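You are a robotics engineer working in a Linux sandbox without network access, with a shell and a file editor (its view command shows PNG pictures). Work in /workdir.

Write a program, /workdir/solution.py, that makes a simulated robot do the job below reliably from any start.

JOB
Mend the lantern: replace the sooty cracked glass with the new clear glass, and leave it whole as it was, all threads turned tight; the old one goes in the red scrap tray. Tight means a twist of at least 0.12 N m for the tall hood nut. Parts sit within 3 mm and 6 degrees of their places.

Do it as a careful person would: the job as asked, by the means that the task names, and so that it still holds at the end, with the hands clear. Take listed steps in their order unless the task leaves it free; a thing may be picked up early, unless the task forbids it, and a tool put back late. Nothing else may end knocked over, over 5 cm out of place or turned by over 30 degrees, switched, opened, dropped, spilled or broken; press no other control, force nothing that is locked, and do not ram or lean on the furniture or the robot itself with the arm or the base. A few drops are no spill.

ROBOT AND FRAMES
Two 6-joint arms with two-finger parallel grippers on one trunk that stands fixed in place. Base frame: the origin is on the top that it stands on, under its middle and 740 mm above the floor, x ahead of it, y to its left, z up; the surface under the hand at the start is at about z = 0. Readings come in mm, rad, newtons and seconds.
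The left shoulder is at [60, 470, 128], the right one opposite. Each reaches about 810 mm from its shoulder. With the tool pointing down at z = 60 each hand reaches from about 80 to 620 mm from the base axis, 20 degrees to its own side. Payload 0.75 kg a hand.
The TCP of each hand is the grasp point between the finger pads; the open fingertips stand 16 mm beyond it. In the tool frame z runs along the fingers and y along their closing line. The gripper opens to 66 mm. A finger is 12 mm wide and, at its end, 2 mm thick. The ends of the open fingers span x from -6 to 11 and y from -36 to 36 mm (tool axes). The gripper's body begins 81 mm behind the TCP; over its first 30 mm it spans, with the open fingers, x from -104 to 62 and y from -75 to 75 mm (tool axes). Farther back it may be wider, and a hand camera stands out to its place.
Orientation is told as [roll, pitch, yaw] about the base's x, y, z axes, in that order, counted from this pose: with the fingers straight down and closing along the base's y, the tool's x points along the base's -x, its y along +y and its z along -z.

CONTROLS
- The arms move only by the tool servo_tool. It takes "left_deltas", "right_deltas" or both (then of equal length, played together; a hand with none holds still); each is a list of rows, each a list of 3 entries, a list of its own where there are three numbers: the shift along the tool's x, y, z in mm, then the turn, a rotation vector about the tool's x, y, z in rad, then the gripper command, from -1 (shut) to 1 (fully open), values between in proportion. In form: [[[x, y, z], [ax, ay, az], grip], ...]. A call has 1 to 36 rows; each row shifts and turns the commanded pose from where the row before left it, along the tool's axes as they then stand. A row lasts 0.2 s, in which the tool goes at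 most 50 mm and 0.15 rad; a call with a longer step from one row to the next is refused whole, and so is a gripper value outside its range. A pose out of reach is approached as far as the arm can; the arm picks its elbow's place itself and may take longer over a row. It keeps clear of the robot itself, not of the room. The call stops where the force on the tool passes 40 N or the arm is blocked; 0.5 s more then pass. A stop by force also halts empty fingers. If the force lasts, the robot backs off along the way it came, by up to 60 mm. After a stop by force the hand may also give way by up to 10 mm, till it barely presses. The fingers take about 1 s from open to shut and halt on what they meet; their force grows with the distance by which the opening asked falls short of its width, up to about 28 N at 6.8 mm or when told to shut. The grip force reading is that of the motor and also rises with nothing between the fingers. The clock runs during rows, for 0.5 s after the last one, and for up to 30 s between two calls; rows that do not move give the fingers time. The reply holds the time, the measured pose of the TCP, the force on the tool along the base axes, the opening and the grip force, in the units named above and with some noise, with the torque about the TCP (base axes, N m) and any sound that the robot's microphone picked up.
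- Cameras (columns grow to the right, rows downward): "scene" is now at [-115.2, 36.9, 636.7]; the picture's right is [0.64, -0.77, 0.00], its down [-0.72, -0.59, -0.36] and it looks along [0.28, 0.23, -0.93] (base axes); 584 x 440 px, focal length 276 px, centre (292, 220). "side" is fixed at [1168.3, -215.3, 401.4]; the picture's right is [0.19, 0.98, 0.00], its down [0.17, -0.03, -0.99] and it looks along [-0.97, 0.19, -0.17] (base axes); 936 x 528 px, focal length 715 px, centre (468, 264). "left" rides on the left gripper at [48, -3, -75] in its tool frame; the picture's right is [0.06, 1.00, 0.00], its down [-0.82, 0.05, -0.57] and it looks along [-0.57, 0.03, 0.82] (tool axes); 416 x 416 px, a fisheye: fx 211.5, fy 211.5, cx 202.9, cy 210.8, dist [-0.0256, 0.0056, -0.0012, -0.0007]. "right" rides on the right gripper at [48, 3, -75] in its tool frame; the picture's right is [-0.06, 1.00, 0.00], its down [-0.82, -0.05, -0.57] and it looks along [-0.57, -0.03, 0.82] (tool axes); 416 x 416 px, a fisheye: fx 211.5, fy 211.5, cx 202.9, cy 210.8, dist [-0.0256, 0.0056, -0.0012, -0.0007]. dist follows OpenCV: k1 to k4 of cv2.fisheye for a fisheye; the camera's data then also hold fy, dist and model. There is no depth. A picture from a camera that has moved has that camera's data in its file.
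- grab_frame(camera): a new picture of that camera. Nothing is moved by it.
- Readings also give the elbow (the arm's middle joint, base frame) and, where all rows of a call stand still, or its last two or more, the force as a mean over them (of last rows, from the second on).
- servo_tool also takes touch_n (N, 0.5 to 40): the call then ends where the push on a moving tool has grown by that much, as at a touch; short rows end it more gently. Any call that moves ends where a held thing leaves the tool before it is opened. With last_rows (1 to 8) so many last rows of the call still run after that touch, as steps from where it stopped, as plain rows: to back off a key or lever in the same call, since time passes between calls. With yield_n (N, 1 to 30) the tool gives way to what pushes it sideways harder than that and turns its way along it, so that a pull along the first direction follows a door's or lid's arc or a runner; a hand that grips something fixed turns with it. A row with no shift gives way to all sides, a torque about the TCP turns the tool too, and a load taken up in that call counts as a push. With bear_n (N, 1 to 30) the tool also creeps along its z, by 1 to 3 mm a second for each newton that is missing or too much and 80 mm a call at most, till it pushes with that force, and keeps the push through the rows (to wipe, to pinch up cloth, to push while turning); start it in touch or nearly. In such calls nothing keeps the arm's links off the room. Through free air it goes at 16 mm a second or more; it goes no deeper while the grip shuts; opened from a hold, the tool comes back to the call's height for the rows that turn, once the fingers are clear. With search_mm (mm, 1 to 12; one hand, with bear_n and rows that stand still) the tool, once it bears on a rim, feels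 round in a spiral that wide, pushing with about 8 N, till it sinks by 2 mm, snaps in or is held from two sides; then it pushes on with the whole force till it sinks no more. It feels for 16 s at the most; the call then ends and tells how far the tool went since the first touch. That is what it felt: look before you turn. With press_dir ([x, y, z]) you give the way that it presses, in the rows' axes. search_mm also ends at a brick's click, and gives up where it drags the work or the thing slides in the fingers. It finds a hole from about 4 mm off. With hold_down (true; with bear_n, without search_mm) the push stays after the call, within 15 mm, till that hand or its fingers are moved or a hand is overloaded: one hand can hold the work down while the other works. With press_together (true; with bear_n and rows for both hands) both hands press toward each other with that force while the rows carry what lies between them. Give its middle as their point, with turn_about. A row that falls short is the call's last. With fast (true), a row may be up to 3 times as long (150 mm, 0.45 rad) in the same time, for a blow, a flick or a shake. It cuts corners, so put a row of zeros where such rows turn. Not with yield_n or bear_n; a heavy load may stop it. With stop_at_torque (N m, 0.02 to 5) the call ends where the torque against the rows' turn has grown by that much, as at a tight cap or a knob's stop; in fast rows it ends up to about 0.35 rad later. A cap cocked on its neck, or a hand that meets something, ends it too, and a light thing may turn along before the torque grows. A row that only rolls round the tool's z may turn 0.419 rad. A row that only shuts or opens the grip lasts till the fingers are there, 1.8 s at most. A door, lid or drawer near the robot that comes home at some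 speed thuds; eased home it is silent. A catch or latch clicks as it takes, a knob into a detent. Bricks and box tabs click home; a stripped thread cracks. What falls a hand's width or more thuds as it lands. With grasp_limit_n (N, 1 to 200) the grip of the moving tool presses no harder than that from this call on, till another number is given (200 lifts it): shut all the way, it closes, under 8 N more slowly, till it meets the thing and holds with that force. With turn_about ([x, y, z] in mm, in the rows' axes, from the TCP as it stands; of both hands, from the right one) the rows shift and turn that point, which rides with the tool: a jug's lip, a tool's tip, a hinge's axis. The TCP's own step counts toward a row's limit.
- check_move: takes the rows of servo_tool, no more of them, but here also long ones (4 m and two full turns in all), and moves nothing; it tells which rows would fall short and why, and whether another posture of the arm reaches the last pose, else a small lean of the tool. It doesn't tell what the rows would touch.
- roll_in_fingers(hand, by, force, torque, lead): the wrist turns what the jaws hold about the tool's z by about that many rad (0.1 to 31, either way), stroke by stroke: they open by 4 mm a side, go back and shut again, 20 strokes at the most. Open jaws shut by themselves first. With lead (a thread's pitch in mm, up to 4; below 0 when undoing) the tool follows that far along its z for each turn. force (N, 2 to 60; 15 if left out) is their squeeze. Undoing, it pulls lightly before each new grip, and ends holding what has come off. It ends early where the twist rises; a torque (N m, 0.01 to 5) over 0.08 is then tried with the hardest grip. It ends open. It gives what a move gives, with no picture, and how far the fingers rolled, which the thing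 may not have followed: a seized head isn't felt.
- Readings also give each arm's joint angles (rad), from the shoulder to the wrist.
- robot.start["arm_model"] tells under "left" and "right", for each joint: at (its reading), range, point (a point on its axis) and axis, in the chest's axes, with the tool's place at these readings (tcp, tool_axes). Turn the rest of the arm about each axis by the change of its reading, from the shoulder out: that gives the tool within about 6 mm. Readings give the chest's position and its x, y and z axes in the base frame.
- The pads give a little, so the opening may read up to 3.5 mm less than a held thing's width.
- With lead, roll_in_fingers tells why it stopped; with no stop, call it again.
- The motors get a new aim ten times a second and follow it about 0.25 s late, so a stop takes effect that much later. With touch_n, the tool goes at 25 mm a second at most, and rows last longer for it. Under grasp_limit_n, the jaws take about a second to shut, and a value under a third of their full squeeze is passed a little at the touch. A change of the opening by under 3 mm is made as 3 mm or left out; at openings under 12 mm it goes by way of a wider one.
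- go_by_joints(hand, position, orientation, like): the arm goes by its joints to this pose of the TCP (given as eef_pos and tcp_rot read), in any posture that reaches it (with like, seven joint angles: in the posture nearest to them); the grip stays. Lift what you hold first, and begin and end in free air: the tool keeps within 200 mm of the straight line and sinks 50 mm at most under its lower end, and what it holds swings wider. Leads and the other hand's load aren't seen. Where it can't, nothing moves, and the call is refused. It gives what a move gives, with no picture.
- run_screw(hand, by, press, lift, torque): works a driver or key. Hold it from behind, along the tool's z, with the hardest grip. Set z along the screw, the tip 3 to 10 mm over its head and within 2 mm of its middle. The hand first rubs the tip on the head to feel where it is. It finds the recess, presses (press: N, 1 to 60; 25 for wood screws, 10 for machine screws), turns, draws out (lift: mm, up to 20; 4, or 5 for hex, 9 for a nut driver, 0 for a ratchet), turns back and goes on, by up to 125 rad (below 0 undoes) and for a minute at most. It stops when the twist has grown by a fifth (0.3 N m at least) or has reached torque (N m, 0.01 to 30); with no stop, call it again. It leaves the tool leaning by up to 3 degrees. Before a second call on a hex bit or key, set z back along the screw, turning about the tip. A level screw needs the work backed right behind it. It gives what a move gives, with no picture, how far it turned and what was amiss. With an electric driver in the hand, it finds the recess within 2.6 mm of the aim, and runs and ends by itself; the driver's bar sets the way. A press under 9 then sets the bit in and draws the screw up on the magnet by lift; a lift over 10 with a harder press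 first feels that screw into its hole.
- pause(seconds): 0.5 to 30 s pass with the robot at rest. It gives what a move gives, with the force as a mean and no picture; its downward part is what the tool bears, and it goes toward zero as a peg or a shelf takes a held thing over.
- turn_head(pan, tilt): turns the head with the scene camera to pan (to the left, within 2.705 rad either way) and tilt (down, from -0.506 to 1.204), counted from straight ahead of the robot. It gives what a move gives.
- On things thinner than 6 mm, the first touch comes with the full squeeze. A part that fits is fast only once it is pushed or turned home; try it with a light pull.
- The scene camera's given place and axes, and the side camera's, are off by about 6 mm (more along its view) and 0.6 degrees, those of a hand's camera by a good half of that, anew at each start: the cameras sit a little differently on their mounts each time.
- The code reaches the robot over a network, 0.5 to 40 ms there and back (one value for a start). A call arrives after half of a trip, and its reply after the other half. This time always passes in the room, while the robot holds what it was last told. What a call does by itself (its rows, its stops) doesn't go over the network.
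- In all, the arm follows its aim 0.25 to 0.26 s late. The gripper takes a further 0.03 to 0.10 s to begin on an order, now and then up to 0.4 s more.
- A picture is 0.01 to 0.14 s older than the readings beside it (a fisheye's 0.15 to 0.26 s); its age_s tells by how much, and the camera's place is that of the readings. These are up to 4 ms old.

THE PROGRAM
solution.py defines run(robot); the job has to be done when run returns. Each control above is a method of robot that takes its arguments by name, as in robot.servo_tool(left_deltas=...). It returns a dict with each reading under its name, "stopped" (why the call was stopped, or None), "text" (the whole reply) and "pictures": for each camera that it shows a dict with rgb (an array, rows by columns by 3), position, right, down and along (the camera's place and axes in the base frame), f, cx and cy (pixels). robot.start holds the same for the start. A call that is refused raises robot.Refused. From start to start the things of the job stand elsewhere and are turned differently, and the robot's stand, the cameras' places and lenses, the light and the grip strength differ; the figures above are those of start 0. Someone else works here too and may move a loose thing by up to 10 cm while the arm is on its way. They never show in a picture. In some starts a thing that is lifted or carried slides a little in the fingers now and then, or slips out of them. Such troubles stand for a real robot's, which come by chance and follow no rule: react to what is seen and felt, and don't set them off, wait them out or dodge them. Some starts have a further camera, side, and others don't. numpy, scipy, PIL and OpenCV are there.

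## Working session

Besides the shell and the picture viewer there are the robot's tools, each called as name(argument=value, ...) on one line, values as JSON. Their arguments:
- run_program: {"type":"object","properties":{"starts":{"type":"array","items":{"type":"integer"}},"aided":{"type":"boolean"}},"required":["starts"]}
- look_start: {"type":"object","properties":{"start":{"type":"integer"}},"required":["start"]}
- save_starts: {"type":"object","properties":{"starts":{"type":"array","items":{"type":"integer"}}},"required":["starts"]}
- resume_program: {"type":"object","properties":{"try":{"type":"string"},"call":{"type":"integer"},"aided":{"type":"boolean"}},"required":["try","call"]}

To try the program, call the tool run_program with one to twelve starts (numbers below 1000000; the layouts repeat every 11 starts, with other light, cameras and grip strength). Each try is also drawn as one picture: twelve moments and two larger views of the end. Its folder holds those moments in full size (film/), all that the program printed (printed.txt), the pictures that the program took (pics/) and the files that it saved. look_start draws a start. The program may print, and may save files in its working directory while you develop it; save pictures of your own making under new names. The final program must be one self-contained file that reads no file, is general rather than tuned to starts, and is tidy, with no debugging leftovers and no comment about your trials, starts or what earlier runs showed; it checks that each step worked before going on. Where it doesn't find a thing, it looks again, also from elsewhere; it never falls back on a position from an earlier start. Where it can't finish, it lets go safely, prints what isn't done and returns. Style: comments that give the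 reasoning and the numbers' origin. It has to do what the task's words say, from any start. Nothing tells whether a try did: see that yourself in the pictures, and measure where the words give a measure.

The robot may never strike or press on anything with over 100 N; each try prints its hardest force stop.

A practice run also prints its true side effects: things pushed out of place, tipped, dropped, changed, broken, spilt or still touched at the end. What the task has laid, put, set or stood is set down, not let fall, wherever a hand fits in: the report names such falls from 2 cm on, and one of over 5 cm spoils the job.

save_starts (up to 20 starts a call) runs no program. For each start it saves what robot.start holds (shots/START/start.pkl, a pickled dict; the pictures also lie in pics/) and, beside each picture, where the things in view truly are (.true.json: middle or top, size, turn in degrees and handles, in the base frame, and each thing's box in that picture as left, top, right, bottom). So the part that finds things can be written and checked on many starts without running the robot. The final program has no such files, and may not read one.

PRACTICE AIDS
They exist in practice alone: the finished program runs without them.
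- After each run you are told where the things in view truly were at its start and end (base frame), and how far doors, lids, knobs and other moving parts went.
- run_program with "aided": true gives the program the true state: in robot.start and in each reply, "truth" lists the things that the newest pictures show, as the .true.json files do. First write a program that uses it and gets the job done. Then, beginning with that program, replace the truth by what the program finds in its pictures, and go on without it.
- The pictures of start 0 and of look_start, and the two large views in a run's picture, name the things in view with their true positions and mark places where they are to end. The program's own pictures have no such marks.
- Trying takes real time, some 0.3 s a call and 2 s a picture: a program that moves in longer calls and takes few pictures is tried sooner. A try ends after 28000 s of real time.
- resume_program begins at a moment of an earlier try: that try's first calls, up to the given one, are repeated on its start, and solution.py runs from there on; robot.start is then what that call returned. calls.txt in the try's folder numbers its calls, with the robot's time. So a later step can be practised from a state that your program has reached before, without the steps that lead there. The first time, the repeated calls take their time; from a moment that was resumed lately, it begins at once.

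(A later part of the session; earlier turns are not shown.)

```bash
cd /workdir; for s in 67 69 70 72 74; do echo == $s; sed -n '/SLIP/,$p' runs/029_start$s/log.txt | grep -v "trace\|  from" | cut -c1-165; done; echo == 77;  sed -n '/STEP 2/,$p' runs/029_start77/log.txt | cut -c1-165 | head -24
```

```text
== 67
[49 98s p9] SLIP new glass [350.2 440.7 137.4]
[54 104s p10] near new glass 0.23 0.00 267 [10.9 -1.8 -2.6  0.   1.2 -0. ] [361.3 440.8  67.4]
[54 104s p10] far new glass 0.79 0.87 169 1.00 [416.9 456.6  30.6] [1.  0.2 0. ] T(382,450,65 y-77 t90)
[54 104s p10] found new glass [416.9 456.6  30.6] T(382,450,65 y-77 t90)
[57 123s p11] near new glass 0.72 0.61 152 [ 0.1 -0.2 -0.3 -0.   0.3  0.3] [416.7 456.3  30.5]
[58 124s p11] rescue new glass [416.7 456.3  30.5] [1.  0.2 0. ] 0.10 0.00 -0.65 0.92 T(382,450,65 y-77 t90)
[61 127s p12] near new glass 0.68 0.61 150 [ 0.4  0.   0.4 -0.1  0.  -0.5] [417.1 456.4  30.1]
[78 140s p12]   steered [ 0.1 -0.4 -2.8] [-0.  -0.1  0.2]
[83 144s p12] shut p [388.8 450.9  33.4] tilt [-34.   -7.8] roll 0.19 F [2.  0.4 3.2] tw 0.005 w 55.80 14.30
[86 148s p13]   held new glass 0.67 126 [ 1.3  1.1  0.2  0.2  0.8 -0. ] 55.80
[89 155s p14]   held new glass 0.71 119 [ 0.3 -0.3 -0.2  0.4  0.9 -0.2] 55.80
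[98 162s p14]   steered [ 0.8  0.3 -3.4] [-0.6  0.   0.1]
[102 165s p14] laid p [368.9 453.1  42.4] tilt [ 23.2 -39.6] roll -2.47 F [-2.1  1.   5. ] tw -0.030 w 55.80 14.20
[107 174s p15] near new glass 0.80 0.00 273 [ 0.4 -0.1 -0.1 -0.3  0.4 -0. ] [371.  448.5  71.1]
[107 174s p15] far new glass 0.78 0.00 274 1.00 [371.  448.5  71.2] [ 0. -0.  1.] T(371,450,70 y-135 t0)
[107 174s p15] DONE [371.  448.5  71.2] [ 0. -0.  1.] T(371,450,70 y-135 t0)
== 69
[50 96s p9] SLIP new glass [-353.9  265.6  140.8]
[55 106s p10] near new glass 0.22 0.00 272 [12.6  5.6 -2.2 -4.9 -0.4 -0.1] [-340.2  267.    67.8]
[55 106s p10] far new glass 0.83 0.63 156 1.00 [-372.   272.2   29.3] [-1.   0.3  0. ] T(-345,256,65 y-107 t90)
[55 106s p10] found new glass [-372.   272.2   29.3] T(-345,256,65 y-107 t90)
[58 126s p11] near new glass 0.78 0.53 152 [ 1.1  0.5 -0.7 -0.   0.6 -3.9] [-371.6  271.4   28.3]
[59 127s p11] rescue new glass [-371.6  271.4   28.3] [-1.   0.3 -0. ] 0.28 0.00 -0.65 0.92 T(-345,256,65 y-107 t90)
[62 131s p12] near new glass 0.73 0.39 152 [-0.   0.1  0.6 -0.  -0.  -6.6] [-372.2  271.4   28.3]
[85 149s p12]   steered [-0.6  0.2 -1.9] [0.1 0.1 0.1]
[90 153s p12] shut p [-346.6  264.    29.9] tilt [ 33.2 -10.3] roll -0.55 F [-1.5 -0.4  3.5] tw 0.011 w 55.70 15.50
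[93 156s p13]   held new glass 0.73 113 [ 1.  -0.4  0.   0.2 -1.1  0. ] 55.70
[96 164s p14]   held new glass 0.82 113 [-0.5  0.2  0.2 -0.1 -1.2 -0. ] 55.70
[108 173s p14]   steered [-0.1 -0.8 -1.7] [-0.2  0.2  0.2]
[113 177s p14] laid p [-358.3  267.3   42.3] tilt [-22.6  38.8] roll -2.13 F [-2.3 -3.   2.9] tw 0.026 w 55.70 15.10
[118 186s p15] near new glass 0.81 0.00 273 [ 1.9  0.3 -0.   0.   0.4 -0. ] [-361.   270.9   69.2]
[118 186s p15] far new glass 0.83 0.00 273 1.00 [-360.6  271.1   70.5] [-0. -0.  1.] T(-367,266,70 y-75 t180)
[118 186s p15] DONE [-360.6  271.1   70.5] [-0. -0.  1.] T(-367,266,70 y-75 t180)
== 70
[72 138s p15] SLIP new glass [-325.8  213.   134.4]
[77 145s p16] near new glass 0.20 0.00 260 [ -0.8 -10.4   2.8   1.7   1.1  -0. ] [-321.7  222.7   72.8]
[77 145s p16] far new glass 0.73 0.53 171 1.00 [-366.1  228.2   30.7] [-0.9  0.3 -0. ] T(-328,220,65 y71 t90)
[77 145s p16] found new glass [-366.1  228.2   30.7] T(-328,220,65 y71 t90)
[80 165s p17] near new glass 0.78 0.74 152 [-0.1  0.6  0.9 -0.1 -0.2 -0.8] [-367.1  227.9   30.8]
[81 166s p17] rescue new glass [-367.1  227.9   30.8] [-0.9  0.3 -0. ] 0.34 0.00 -0.65 0.92 T(-328,220,65 y71 t90)
[84 171s p18] near new glass 0.63 0.29 150 [-1.3  0.3  1.3 -0.2 -0.5 -2.4] [-368.4  228.    32.1]
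[102 186s p18] shut p [-341.4  220.5   34.1] tilt [ 33.8 -10.7] roll -0.61 F [-7.8 -3.2 -0.4] tw 0.014 w 55.60 13.80
[105 189s p19]   held new glass 0.68 117 [ 1.4 -1.3  0.7 -0.5 -0.6 -0. ] 55.60
[108 196s p20]   held new glass 0.70 117 [ 0.5 -0.  -0.1 -0.3  0.5 -0. ] 55.60
[120 205s p20]   steered [-0.2  0.1 -4.6] [-0.   0.   0.1]
[126 209s p20] laid p [-328.5  216.3   43.3] tilt [-39.5  22.7] roll -2.04 F [4.8 7.1 1.5] tw 0.002 w 55.60 13.80
[131 218s p21] near new glass 0.72 0.00 270 [-1.9  1.1 -0.4 -0.4  1.3 -0. ] [-330.4  216.    71.5]
[131 218s p21] far new glass 0.73 0.00 271 1.00 [-330.4  216.    71.5] [-0. -0.  1.] T(-324,219,70 y77 t0)
[131 218s p21] DONE [-330.4  216.    71.5] [-0. -0.  1.] T(-324,219,70 y77 t0)
== 72
[45 86s p9] SLIP new glass [-179.8 -253.1  127.4]
[50 93s p10] near new glass 0.22 0.00 270 [12.6 -2.9 -2.4 -0.8 -0.8  0. ] [-185.  -241.2   67.6]
[50 93s p10] far new glass 0.85 0.76 171 1.00 [-177.  -194.6   27. ] [ 0.  1. -0.] T(-178,-225,65 y-3 t90)
[50 93s p10] found new glass [-177.  -194.6   27. ] T(-178,-225,65 y-3 t90)
[53 113s p11] near new glass 0.89 0.97 152 [-0.  -0.3  0.6  0.1  0.1  3. ] [-176.7 -193.9   27.1]
[54 114s p11] rescue new glass [-176.7 -193.9   27.1] [ 0.  1. -0.] 0.27 0.00 -0.65 0.92 T(-178,-225,65 y-3 t90)
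[57 118s p12] near new glass 0.85 0.87 148 [-0.7  0.   0.8  0.2 -0.3  0. ] [-176.7 -193.1   27.7]
[75 132s p12]   steered [ 0.  -0.7 -3.7] [-0.2  0.  -0. ]
[80 137s p12] shut p [-177.9 -219.6   30.7] tilt [ -1.6 -34.4] roll 0.47 F [-0.4  1.4  2.9] tw -0.027 w 55.70 13.70
[83 140s p13]   held new glass 0.76 119 [ 1.8  0.2  0.2  0.   0.7 -0. ] 55.70
[86 146s p14]   held new glass 0.70 120 [ 0.5  0.2 -0.2 -0.   1.   0. ] 55.70
[92 151s p14]   steered [-0.3  0.5 -4.9] [ 0.2  0.  -0.1]
[99 156s p14] laid p [-182.8 -224.    40.4] tilt [22.9 40.2] roll 2.41 F [ 2.1 -3.2  5.4] tw 0.029 w 55.70 13.90
[104 166s p15] near new glass 0.86 0.00 274 [-0.8  1.4  1.1  0.1  0.2 -0. ] [-182.4 -219.5   68.1]
[104 166s p15] far new glass 0.86 0.00 274 1.00 [-182.4 -219.6   68.2] [-0.  0.  1.] T(-182,-216,70 y45 t0)
[104 166s p15] DONE [-182.4 -219.6   68.2] [-0.  0.  1.] T(-182,-216,70 y45 t0)
== 74
[48 95s p9] SLIP new glass [-110.8  118.3  145.5]
[54 108s p10] near new glass 0.13 0.00 274 [ 9.1 -7.5  0.5 -0.8  3.5 -0. ] [-99.7 114.2  70.5]
[54 108s p10] far new glass 0.85 0.82 154 1.00 [-51.6 136.7  29.2] [0.9 0.4 0. ] T(-85,124,64 y-70 t90)
[54 108s p10] found new glass [-51.6 136.7  29.2] T(-85,124,64 y-70 t90)
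[57 127s p11] near new glass 0.82 0.86 148 [ 0.4 -0.4 -0.7  0.   0.5 -0.1] [-52.1 136.1  28.9]
[58 128s p11] rescue new glass [-52.1 136.1  28.9] [ 0.9  0.4 -0. ] 2.80 0.00 0.92 -0.65 T(-85,124,64 y-70 t90)
[61 137s p12] near new glass 0.49 0.61 134 [ 0.7  0.7  3.1 -1.  -0.5  0. ] [-49.4 137.9  28.2]
[61 137s p12] far new glass 0.70 0.71 132 1.00 [-52.2 136.8  28.4] [ 0.9  0.4 -0. ] T(-85,124,64 y-70 t90)
[77 163s p12]   steered [-0.5  0.3 -2.9] [-0.5  0.3  0.4]
[82 168s p12] shut p [-88.6 121.9  33.6] tilt [42.9 16.5] roll 2.61 F [0.8 1.5 2.2] tw -0.003 w 55.80 14.90
[85 171s p13]   held new glass 0.76 21 [ 0.6 -0.7 -0.1  0.1 -0.   0. ] 55.80
[88 179s p14]   held new glass 0.95 22 [  2.6   0.  -11.6  -1.2  10.3   0.1] 55.80
[90 181s p14]   steered [ 0.7 -0.5 -4.4] [-0.1 -0.4  0.3]
[100 188s p14] laid p [-106.6  141.5   43.6] tilt [25.  -1.5] roll -0.77 F [-1.3 -1.1  2.2] tw 0.016 w 55.80 15.00
[105 197s p15] near new glass 0.58 0.00 270 [ 9.6  5.4  1.1 -1.2  1.5  0.2] [-109.7  136.5   63. ]
[105 197s p15] far new glass 0.85 0.00 274 1.00 [-107.1  139.7   69.7] [-0. -0.  1.] T(-107,140,70 y162 t180)
[105 197s p15] DONE [-107.1  139.7   69.7] [-0. -0.  1.] T(-107,140,70 y162 t180)
== 77
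[29 52s p6] STEP 2 take off the first nut real 97 cpu 12
[32 58s p7] near new glass 0.21 0.00 265 [-1.3 -6.7 -0.8  1.5 -2.4 -0. ] [-241.3  258.3   77.2]
[32 58s p7] far new glass 0.53 0.00 264 1.00 [-242.   239.5   77.7] [ 0. -0.  1.] T(-242,236,78 y133 t0)
[35 78s p8] near new glass 0.19 0.00 269 [-0.4 15.3 -1.  -3.  -1.   0. ] [-240.4  280.3   77. ]
[35 78s p8] far new glass 0.64 0.00 263 1.00 [-242.7  239.    77.4] [ 0. -0.  1.] T(-242,236,78 y133 t0)
[38 98s p9] near new glass 0.26 0.00 254 [ 7.2 -4.  -3.4 -0.6 -0.5 -0.1] [-232.8  261.    74.6]
[38 98s p9] far new glass 0.56 0.00 251 1.00 [-242.9  237.8   75.5] [ 0. -0.  1.] T(-242,236,78 y133 t0)
[41 126s p10] near new glass 0.21 0.00 270 [-1.6 14.7 -1.7 -1.9 -1.8 -0. ] [-241.6  279.7   76.3]
[41 126s p10] far new glass 0.71 0.00 266 1.00 [-242.4  239.    77.6] [-0. -0.  1.] T(-242,236,78 y133 t0)
[41 126s p10] grip new glass 0.17 0.00 0.00
[45 156s p11] near new glass 0.77 0.00 284 [-0.1 -0.1  0.9  0.1  0.2  0. ] [-242.4  239.2   78.5]
[46 157s p11]   from [  0.3  -0.5 -22.1] [4.4 2.1 0.8]
[47 159s p11]   from [ -1.6   2.  -14.7] [-0.1  0.2  2.9]
[54 165s p11] shut p [-242.8  238.4   70.2] tilt [0.2 0.4] roll 0.08 F [ 2.4  2.3 -0.8] tw -0.019 w 57.20 15.60
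[57 168s p12]   held new glass 0.84 230 [ 0.2  0.1  0.3 -0.1 -0.1 -0. ] 57.20
[57 168s p12] Traceback (most recent call last):
  File "solution.py", line 2317, in run
    j.room.travel(arm,T)
    ~~~~~~~~~~~~~^^^^^^^
  File "solution.py", line 1151, in travel
    if not arm.follow(self.route(arm, goal)):
                      ~~~~~~~~~~^^^^^^^^^^^
  File "solution.py", line 1113, in route
    raise Trouble("a place is out of the %s arm's reach" % arm.side)
```

```bash
cd /workdir && wc -l src/*.py && cat dev/build.sh && ls runs | tail -20
```

```text
     7 src/00_head.py
   166 src/10_geometry.py
   348 src/20_vision.py
   134 src/30_parts.py
    17 src/35_fingers.py
   317 src/40_arm.py
   195 src/50_room.py
  1059 src/60_job.py
  2243 total
#!/bin/bash
# usage: build.sh [experiment.py]   (without: the final file, with the development lines taken out)
cd /workdir
if [ -n "$1" ]; then cat src/*.py dev/harness.py "$1" > solution.py; else cat src/*.py | grep -v '#D$' > solution.py; fi
python3 -m py_compile solution.py
027_start68
027_start69
027_start70
027_start71
027_start72
027_start73
027_start74
027_start75
027_start76
027_start77
028_start67
028_start69
028_start70
028_start72
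029_start67
029_start69
029_start70
029_start72
029_start74
029_start77
```

```bash
cd /workdir && cat src/00_head.py src/10_geometry.py src/20_vision.py
```

```text
"""Mend the lantern: nuts, hood and collar off, the sooty glass into the tray, the clear one in, and all back on, tight.

The arms' readings are off by several millimetres and degrees, while the holes of hood and collar have 0.4 mm
of play on their studs.  So the head camera only finds things roughly.  Each arm then learns its own errors from
its hand camera, and every grip and every setting down is aimed from a picture taken just before it, and checked
by one taken just after.  A thing that has been moved, has slipped, or sits askew is found and handled anew.
"""
import collections
import contextlib
import copy
import functools
import itertools

import cv2
import numpy as np
from scipy.ndimage import gaussian_filter1d
from scipy.optimize import least_squares
from scipy.spatial.transform import Rotation

# ----------------------------------------------------------------------------------------------
# Geometry.  Lengths are in mm, angles in rad; a pose is a 4 x 4 matrix.
# ----------------------------------------------------------------------------------------------

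UP = np.array([0.0, 0.0, 1.0])
FINGERS_DOWN = np.diag([-1.0, 1.0, -1.0])       # the tool's axes at roll = pitch = yaw = 0


class Trouble(Exception):
    """A step that could not be done; the text says which."""


class Slip(Exception):
    """What the hand held has left its fingers."""


def rot_y(a):
    c, s = np.cos(a), np.sin(a)
    return np.array([[c, 0, s], [0, 1.0, 0], [-s, 0, c]])


def rot_z(a):
    c, s = np.cos(a), np.sin(a)
    return np.array([[c, -s, 0], [s, c, 0], [0, 0, 1.0]])


def rot_exp(vector):
    return cv2.Rodrigues(np.array(vector, float))[0]


def rot_log(R):
    return Rotation.from_matrix(R).as_rotvec()


def pose(p=(0, 0, 0), R=np.eye(3)):
    T = np.eye(4)
    T[:3, :3], T[:3, 3] = R, p
    return T


def inv(T):
    return pose(-T[:3, :3].T @ T[:3, 3], T[:3, :3].T)


def apply(T, points):
    return np.asarray(points, float) @ T[:3, :3].T + T[:3, 3]


def nudge(v):
    """The pose made of a shift v[:3] and a rotation vector v[3:]."""
    return pose(v[:3], rot_exp(v[3:6]))


def twist(T):
    """The inverse of nudge."""
    return np.r_[T[:3, 3], rot_log(T[:3, :3])]


def moved(T, shift):
    """T shifted along the base axes."""
    return pose(T[:3, 3] + shift, T[:3, :3])


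def upright(xy, z=0.0, yaw=0.0):
    return pose([xy[0], xy[1], z], rot_z(yaw))


def pointing_down(p, yaw, lean=0.0):
    """A tool pose; lean swings the fingertips forward, the way that the hand camera looks."""
    return pose(p, rot_z(yaw) @ rot_y(-lean) @ FINGERS_DOWN)


def yaw_of(T):
    return np.arctan2(T[1, 0], T[0, 0])


def tilt_of(T):
    return np.arccos(min(abs(T[2, 2]), 1.0))


def stands(T):
    """Whether a thing is the right way up, if perhaps leaning."""
    return T[2, 2] > 0.85


def bearing(v):
    return np.arctan2(v[1], v[0])


def heading(a):
    return np.array([np.cos(a), np.sin(a)])


def wrap(a, period=2 * np.pi):
    return (a + period / 2) % period - period / 2


def norm(v):
    return np.linalg.norm(v, axis=-1)


def ramp(x, none, full):
    """0 at none, 1 at full."""
    return np.clip((x - none) / (full - none), 0, 1)


def straight(A, B, step=25.0, turn=0.1):
    """Poses from A (left out) to B on a straight line."""
    shift, spin = B[:3, 3] - A[:3, 3], rot_log(A[:3, :3].T @ B[:3, :3])
    n = int(max(1, np.ceil(norm(shift) / step), np.ceil(norm(spin) / turn)))
    return [pose(A[:3, 3] + shift * i / n, A[:3, :3] @ rot_exp(spin * i / n)) for i in range(1, n + 1)]


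class Linkage:
    """One arm's six joints.  The lengths are those between the points of robot.start["arm_model"]."""
    UPPER = np.array([60.0, 0.0, 300.0])
    FOREARM, HAND = 300.0, 199.8
    # The joints' ranges less room for their reading errors; the elbow also stays bent a little,
    # since a stretched arm cannot correct its reach.
    LOW = np.array([-2.9, -1.7, 0.42, -1.2, 0.35, -2.92])
    HIGH = np.array([2.9, 1.17, 2.9, 1.2, 2.15, 2.92])

    def __init__(self, side):
        self.sign = 1 if side == "right" else -1        # the left arm counts its rolls the other way
        self.shoulder = np.array([60.0, -470.0 * self.sign, 128.0])

    def chain(self, q):
        """Elbow, wrist and tool pose at the joint angles q."""
        s = self.sign
        upper = rot_z(s * q[0]) @ rot_y(q[1])
        fore = upper @ rot_y(q[2])
        tool = fore @ rot_z(s * q[3]) @ rot_y(q[4]) @ rot_z(s * q[5])
        elbow = self.shoulder + upper @ self.UPPER
        wrist = elbow + fore[:, 2] * self.FOREARM
        return elbow, wrist, pose(wrist + tool[:, 2] * self.HAND, tool)

    def forward(self, q):
        return self.chain(q)[2]

    def inverse(self, T):
        """The joint angles with the elbow up; beyond its reach the arm is stretched toward T."""
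        w = T[:3, 3] - self.HAND * T[:3, 2] - self.shoulder
        a, b, crank = norm(self.UPPER), self.FOREARM, np.arctan2(self.UPPER[0], self.UPPER[2])
        bend = np.arccos(np.clip((w @ w - a * a - b * b) / (2 * a * b), -1, 1))
        lift = np.arctan2(norm(w[:2]), w[2]) - np.arctan2(b * np.sin(bend), a + b * np.cos(bend))
        M = (rot_z(bearing(w)) @ rot_y(lift + bend)).T @ T[:3, :3]
        s = self.sign
        return np.array([s * bearing(w), lift - crank, bend + crank, s * np.arctan2(M[1, 2], M[0, 2]),
                         np.arccos(np.clip(M[2, 2], -1, 1)), s * np.arctan2(M[2, 1], -M[2, 0])])

    def allows(self, q):
        return bool(np.all(q > self.LOW) and np.all(q < self.HIGH))


# ----------------------------------------------------------------------------------------------
# Pictures, and the fitting of known shapes to their edges.
# ----------------------------------------------------------------------------------------------

class Picture:
    """A camera's picture with its lens model; self.pose is the camera's pose in the base frame."""

    def __init__(self, data):
        self.rgb = np.asarray(data["rgb"], np.float32)
        u, _, v = np.linalg.svd(np.column_stack([data["right"], data["down"], data["along"]]))
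        self.pose = pose(data["position"], u @ v)
        self.f, self.dist = data["f"], data.get("dist")
        self.centre = np.array([data["cx"], data["cy"]]) - 0.5      # pixel middles at whole numbers
        rows, cols = self.rgb.shape[:2]
        self.clear = np.zeros((rows, cols), np.float32)             # 1 where the room is in view
        self.clear[3:-3, 3:-3] = 1
        if self.dist is not None:                                   # the fisheye's image circle
            self.clear[norm(np.dstack(np.meshgrid(np.arange(cols), np.arange(rows))) - self.centre) > 210] = 0
        self.screens = []       # shapes that hide what is behind them, each with its pose in the camera's frame

    def project(self, P):
        """Pixels of points given in the camera's frame."""
        if self.dist is None:
            return P[..., :2] / np.maximum(P[..., 2:], 1e-3) * self.f + self.centre
        r = np.maximum(norm(P[..., :2]), 1e-9)
        angle = np.arctan2(r, P[..., 2])
        a2, k = np.minimum(angle * angle, 1.7), self.dist
        angle = angle * (1 + a2 * (k[0] + a2 * (k[1] + a2 * (k[2] + a2 * k[3]))))
        return P[..., :2] * (self.f * angle / r)[..., None] + self.centre

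    def pixels(self, P):
        """Pixels of points given in the base frame."""
        return self.project(apply(inv(self.pose), P))

    def sample(self, uv, image=None, how=cv2.INTER_LINEAR):
        image = self.rgb if image is None else image
        flat = np.clip(uv, -50, 2000).astype(np.float32).reshape(-1, 2)
        spare = -len(flat) % 512                                    # remap wants a 2-D map of modest size
        grid = np.vstack([flat, np.zeros((spare, 2), np.float32)]).reshape(-1, 512, 2)
        out = cv2.remap(image, grid, None, how).reshape((-1,) + image.shape[2:])
        return out[:len(flat)].reshape(uv.shape[:-1] + image.shape[2:])

    def sees(self, uv):
        return self.sample(uv, self.clear) > 0.99

    def shows(self, P):
        """Which points (camera frame) are in view, and behind no screen."""
        hidden = [shape.hides(apply(inv(T), P), inv(T)[:3, 3]) for shape, T in self.screens]
        return self.sees(self.project(P)) & ~np.any(hidden, axis=0)

    def cover(self, P, margin=3):
        """Leave out the polygon P (camera frame) from all that is looked at."""
        outline = np.round(np.clip(self.project(P), -2000, 2000)).astype(np.int32)
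        cv2.fillPoly(self.clear, [outline], 0)
        cv2.polylines(self.clear, [outline], True, 0, 2 * margin)

    def cover_shape(self, shape, T):
        """Leave out all that a shape hides when it is at T (camera frame)."""
        for x, r, low, high in shape.solids:
            rims = apply(T, [(*(r * heading(a) + [x, 0]), z) for z in (low, high) for a in np.arange(0, 6.28, 0.13)])
            self.cover(rims[cv2.convexHull(self.project(rims).astype(np.float32), returnPoints=False)[:, 0]], 2)

    def tints(self):
        """Per pixel the logs of red over green, of blue over green, and of green, less the table's.

        The pale green table fills most of any view, so this takes out colour cast and exposure.
        """
        red, green, blue = np.log(cv2.GaussianBlur(self.rgb, (0, 0), 0.7) + 8).transpose(2, 0, 1)
        tints = np.dstack([red - green, blue - green, green])
        pale = (red < green - 0.02) & (red > green - 0.3) & (blue < green - 0.03) & (green > 4.2) & (self.clear > 0)
        return tints - np.median(tints[pale], axis=0) if pale.any() else tints

    def hues(self):
        """The same picture without its light and shade, which leaves just the edges between colours."""
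        picture = copy.copy(self)
        picture.rgb = self.rgb - self.rgb[..., 1:2]
        vars(picture).pop("slopes", None)
        return picture

    def slopes(self):
        """The colours' change per pixel to the right and downward, and how much darker a pixel is than those by it."""
        soft = cv2.GaussianBlur(self.rgb, (0, 0), 0.9)
        du, dv = (cv2.Sobel(soft, cv2.CV_32F, *d, scale=1 / 8) for d in ((1, 0), (0, 1)))
        return du, dv, 2 * cv2.Laplacian(soft.mean(2), cv2.CV_32F)

    def share(self, colour, P):
        """How well points (base frame) match a colour, from 0 to 1, and whether they are in view."""
        uv = self.pixels(P)
        return colour(*np.moveaxis(self.sample(uv, self.tints), -1, 0)), self.sees(uv)

    def edges(self, P, tangent, dark, reach):
        """Search across a curve (camera frame) for the nearest clear edge, or dark line, within reach pixels.

        Gives the edge's pixels, the normals, and the step in colour per pixel (0 for none found).
        """
        uv = self.project(P)
        along = self.project(P + 0.1 * tangent) - uv
        along /= np.maximum(norm(along), 1e-9)[:, None]
        normal = along[:, ::-1] * [1, -1]
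        s = np.arange(-reach - 3, reach + 3.01, 0.5)
        across = uv[:, None] + s[:, None] * normal[:, None]
        profile = sum(self.sample(across + k * along[:, None], how=cv2.INTER_CUBIC) for k in (-0.8, 0, 0.8)) / 3
        g = 2 * norm(gaussian_filter1d(profile, 1.2, axis=1, order=1))
        g[dark] = np.maximum(12 * gaussian_filter1d(profile[dark].mean(2), 1.6, axis=1, order=2, truncate=6), 0)
        inner = g[:, 1:-1]
        peak = (inner >= g[:, :-2]) & (inner > g[:, 2:]) & (np.abs(s[1:-1]) <= reach)
        score = peak * np.sqrt(inner) * np.exp(-0.5 * (s[1:-1] / (0.7 * reach)) ** 2)
        i, row = score.argmax(1) + 1, np.arange(len(P))
        before, top, after = g[row, i - 1], g[row, i], g[row, i + 1]
        found = (score.max(1) > 0) & (top > 4)                      # the grain stays under 4 levels a pixel
        offset = found * (s[i] + 0.25 * (before - after) / np.minimum(before - 2 * top + after, -1e-6))
        return uv + offset[:, None] * normal, normal, found * top


Curve = collections.namedtuple("Curve", "points tangents dark centred")


class Shape:
    """The edges of a thing in its own frame, and the cylinders along its z that can hide them."""

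    def __init__(self, *parts):
        self.curves, self.inner, self.walls, self.solids, self.boxes = [], [], [], [], []
        for part in parts:
            self.curves += part.curves
            self.walls += part.walls
            self.solids += part.solids

    def ring(self, r, z, x=0.0, arc=(0, 2 * np.pi), dark=False, bore=0.0, most=150):
        """An edge, or a thin dark line.  With a bore it lies inside a tube, and shows through its open top."""
        n = int(np.clip(r * 3, 14, most) * (arc[1] - arc[0]) / (2 * np.pi)) + 1
        a = arc[0] + (np.arange(n) + 0.5) * (arc[1] - arc[0]) / n
        curve = Curve(np.column_stack([x + r * np.cos(a), r * np.sin(a), np.full(n, float(z))]),
                      np.column_stack([-np.sin(a), np.cos(a), 0 * a]), np.full(n, dark), x == 0)
        if bore:
            self.inner.append((curve, bore))
        else:
            self.curves.append(curve)
        return self

    def edge(self, a, b, n):
        along = np.subtract(b, a) / norm(np.subtract(b, a))
        self.curves.append(Curve(np.linspace(a, b, n), np.tile(along, (n, 1)), np.zeros(n, bool), False))
        return self

    def box(self, length, width, height, flare=0.0):
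        """A plain box under the origin, narrower by flare at its foot.  Only its outline against the table counts."""
        self.boxes.append((np.array([length, width]) / 2, height, flare))
        return self

    def solid(self, r, low, high, x=0.0):
        self.solids.append((x, r, low, high))
        return self

    def post(self, r, low, high, x=0.0):
        """A solid whose side shows an outline, which depends on where it is seen from."""
        self.walls.append((x, r, low, high))
        return self.solid(r, low, high, x)

    def at(self, x, z):
        """A copy that stands elsewhere in the plane y = 0."""
        other = Shape()
        other.curves = [c._replace(points=c.points + [x, 0, z], centred=c.centred and x == 0) for c in self.curves]
        other.walls, other.solids = ([(u + x, r, low + z, high + z) for u, r, low, high in cylinders]
                                     for cylinders in (self.walls, self.solids))
        return other

    def blank(self):
        """Just what it hides, with no edges."""
        part = Shape()
        part.solids = self.solids
        return part

    def rings(self):
        """Just the rings round the axis, which look alike however it is turned."""
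        part = self.blank()
        part.curves = [c for c in self.curves if c.centred]
        return part

    def hides(self, P, eye):
        sight = eye - P
        rise = np.where(np.abs(sight[:, 2]) < 1e-9, 1e-9, sight[:, 2])
        hidden = np.zeros(len(P), bool)
        for x, r, low, high in self.solids:                     # each taken 0.15 small, so as not to hide its own rim
            a, b = (low + 0.15 - P[:, 2]) / rise, (high - 0.15 - P[:, 2]) / rise
            first, last = np.maximum(np.minimum(a, b), 0), np.minimum(np.maximum(a, b), 1)
            off = P[:, :2] - [x, 0]
            t = np.clip(-(off * sight[:, :2]).sum(1) / np.maximum(norm(sight[:, :2]) ** 2, 1e-9), first, last)
            hidden |= (last > first) & (norm(off + t[:, None] * sight[:, :2]) < r - 0.15)
        return hidden

    def in_sight(self, T):
        """What a camera sees of the edges with the shape at T in its frame, as one Curve with flags for each point."""
        eye, outline = inv(T)[:3, 3], Shape(self)
        for x, r, low, high in self.walls:
            to_eye = eye[:2] - [x, 0]
            if norm(to_eye) > max(1.3 * r, 0.15 * abs(eye[2] - high)):      # seen end on, a side has no outline
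                for side in (-1, 1):
                    px, py = [x, 0] + r * heading(bearing(to_eye) + side * np.arccos(r / norm(to_eye)))
                    outline.edge((px, py, low + 1), (px, py, high - 1), int((high - low) / 4) + 2)
        for (half, height, flare), axis, side in itertools.product(self.boxes, (0, 1), (-1, 1)):
            foot = (side * eye[axis] - half[axis]) * height > flare * eye[2]        # that wall's outside is in view
            ends = np.full((2, 3), -height * foot)
            ends[:, axis] = side * (half[axis] - flare * foot)
            ends[:, 1 - axis] = (half[1 - axis] - 14) * np.array([-1, 1])           # short of its rounded corners
            outline.edge(*ends, 40)
        keep = [~self.hides(np.concatenate([c.points for c in outline.curves]), eye)]
        for curve, bore in self.inner:
            P = curve.points
            at_top = P[:, :2] + (eye[:2] - P[:, :2]) * P[:, 2:] / np.minimum(P[:, 2:] - eye[2], -1e-9)
            outline.curves.append(curve)
            keep.append((eye[2] > 0) & (norm(at_top) < bore - 1.5))
        columns = zip(*[c._replace(centred=np.full(len(c.points), c.centred)) for c in outline.curves])
        return Curve(*[np.concatenate(column)[np.concatenate(keep)] for column in columns])


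def disc(radius, step):
    g = np.arange(-np.ceil(radius / step), np.ceil(radius / step) + 1) * step
    points = np.dstack(np.meshgrid(g, g)).reshape(-1, 2)
    return points[norm(points) <= radius + step / 2]


def offsets(sideways=0.0, step=1.0, heights=(0.0,), turns=(0.0,), tilts=0.0):
    """Poses to try round a guess: a disc of shifts, at each of some heights, turns and tilts."""
    spins = [rot_exp([*tilt, 0]) @ rot_z(turn) for tilt in disc(tilts, 0.03) for turn in turns]
    shifts = np.array([(x, y, z) for x, y in disc(sideways, step) for z in heights])
    trials = np.tile(np.eye(4), (len(spins), len(shifts), 1, 1))
    trials[..., :3, :3], trials[..., :3, 3] = np.array(spins)[:, None], shifts
    return trials.reshape(-1, 4, 4)


def search(picture, shape, guess, trials, count=3):
    """Of the poses guess @ trial (camera frame), the few distinct ones whose outline meets most edges, with scores."""
    curve = shape.in_sight(guess)
    if len(curve.points) < 6 or not len(trials):
        return [(0.0, guess)]
    P, tangent, dark, _ = (column[::max(1, len(column) // 70)] for column in curve)
    poses = guess @ trials

    def pixels(points):
        return picture.project(points @ poses[:, :3, :3].transpose(0, 2, 1) + poses[:, None, :3, 3])

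    uv = pixels(P)
    along = pixels(P + 0.1 * tangent) - uv
    along /= np.maximum(norm(along), 1e-9)[..., None]
    du, dv, hollow = (picture.sample(uv, image) for image in picture.slopes)
    across = norm(du * along[..., 1:] - dv * along[..., :1]) - norm(du * along[..., :1] + dv * along[..., 1:])
    across = np.where(dark, hollow, across)
    seen = picture.sees(uv)
    # Capped, so that a whole faint outline beats a few glaring edges.
    score = (seen * across / (np.abs(across) + 4)).sum(1) / np.maximum(seen.sum(1), 0.6 * uv.shape[1])
    best = []
    while len(best) < count and score.max() > -2:
        best.append((score.max(), poses[score.argmax()]))
        score[norm(uv - uv[score.argmax()]).mean(1) < 3] = -2
    return best


class Fit:
    """A shape's pose in the camera's frame, found by pulling its outline onto the picture's edges.

    spread tells how far the first guess may be off: shift along and turn about the shape's own axes.  Afterwards
      support   is the share of the visible outline that lies on an edge, and contrast the same with faint edges
                counting less; keyed is the support of just those edges that tell how the shape is turned;
      seen      is the number of points in the picture, and shown their share of all that face the camera;
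      info      is the inverse covariance that the picture alone gives to the pose.
    """
    EDGE_NOISE = 0.25       # px, scatter of single edge points about a true outline

    def __init__(self, picture, shape, guess, spread, reaches=(5, 3, 2, 1.5)):
        self.pose, prior = guess, np.diag(1 / np.square(spread))
        self.info = np.zeros((6, 6))
        for reach in reaches:
            curve = shape.in_sight(self.pose)
            keep = picture.shows(apply(self.pose, curve.points)) if len(curve.points) else curve.dark
            P, tangent, dark, centred = (column[keep] for column in curve)
            self.seen, self.shown = len(P), len(P) / max(len(keep), 1)
            if self.seen < 6:
                self.support = self.contrast = self.keyed = 0.0
                return
            uv, normal, step = picture.edges(apply(self.pose, P), tangent @ self.pose[:3, :3].T, dark, reach)

            def misses(T):
                return ((picture.project(apply(T, P)) - uv) * normal).sum(1)

            noise = max(self.EDGE_NOISE, reach / 6)
            for scale in noise * np.array([4, 2, 1.4, 1, 1]):       # from lenient to strict with outliers
                miss = misses(self.pose)
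                J = np.column_stack([(misses(self.pose @ nudge(d)) - miss) / 1e-4 for d in np.eye(6) * 1e-4])
                weight = np.minimum(step / 16, 1) ** 2 / (1 + (miss / scale) ** 2) / noise ** 2
                self.info = J.T @ (J * weight[:, None])
                pull = J.T @ (weight * miss) + prior @ twist(inv(guess) @ self.pose)
                self.pose = self.pose @ nudge(-np.linalg.solve(self.info + prior, pull))
        met = (step > 0) & (np.abs(misses(self.pose)) < 0.6)
        self.support, self.contrast = met.mean(), np.mean(met * np.minimum(step / 30, 1))
        self.keyed = met[~centred].sum() / max((~centred).sum(), 12)

    @property
    def merit(self):
        """For choosing among fits: the few keyed edges count extra, and a handful of points lie on edges by chance."""
        return (self.support + self.keyed / 2) * min(self.seen / 30, 1)


def locate(picture, shape, guess, spread, trials, reaches=(4, 2.5, 1.5)):
    """The best fit from several offsets (base axes) to a guess (base frame); fit.place is in the base frame too."""
    picture = picture.hues if shape.boxes else picture
    axes = pose(R=guess[:3, :3])
    starts = search(picture, shape, inv(picture.pose) @ guess, inv(axes) @ trials @ axes)
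    fit = best_of(Fit(picture, shape, T, spread, reaches) for _, T in starts)
    fit.place = picture.pose @ fit.pose
    return fit


def best_of(fits):
    return max(fits, key=lambda fit: fit.merit)


class Pattern:
    """Points of an upright thing that show a colour, and points round it that do not."""

    def __init__(self, colour, inside, outside):
        self.colour, self.points = colour, np.vstack([inside, outside])
        self.weights = np.r_[np.full(len(inside), 1 / len(inside)), np.full(len(outside), -1 / len(outside))]

    def find(self, pictures, middle, half, step, turns=(0.0,), heights=(0.0,)):
        """Its best place within half of middle (x, y, z): the score, up to 1, and the pose."""
        rim, n = int(norm(self.points[:, :2]).max() / step) + 2, 2 * int(half / step) + 1
        g = (np.arange(n + 2 * rim) - rim - n // 2) * step
        xy = np.dstack(np.meshgrid(middle[0] + g, middle[1] + g, indexing="ij"))
        places = xy[rim:-rim, rim:-rim]
        allowed = norm(places - middle[:2]) <= half
        best = (-1.0, pose(middle))
        for z in middle[2] + np.array(heights):
            plans = {}
            for level in np.unique(self.points[:, 2]):
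                views = [p.share(self.colour, np.dstack([xy, np.full(xy.shape[:2], z + level)])) for p in pictures]
                plans[level] = sum(seen * (match - 0.5) for match, seen in views) / np.maximum(
                    sum(seen for _, seen in views), 1)
            for turn in turns:
                cells = np.round((self.points @ rot_z(turn).T)[:, :2] / step).astype(int) + rim
                score = allowed * sum(w * plans[level][i:i + n, j:j + n]
                                      for (i, j), level, w in zip(cells, self.points[:, 2], self.weights))
                if score.max() > best[0]:
                    best = score.max(), upright(places.reshape(-1, 2)[score.argmax()], z, turn)
        return best
```

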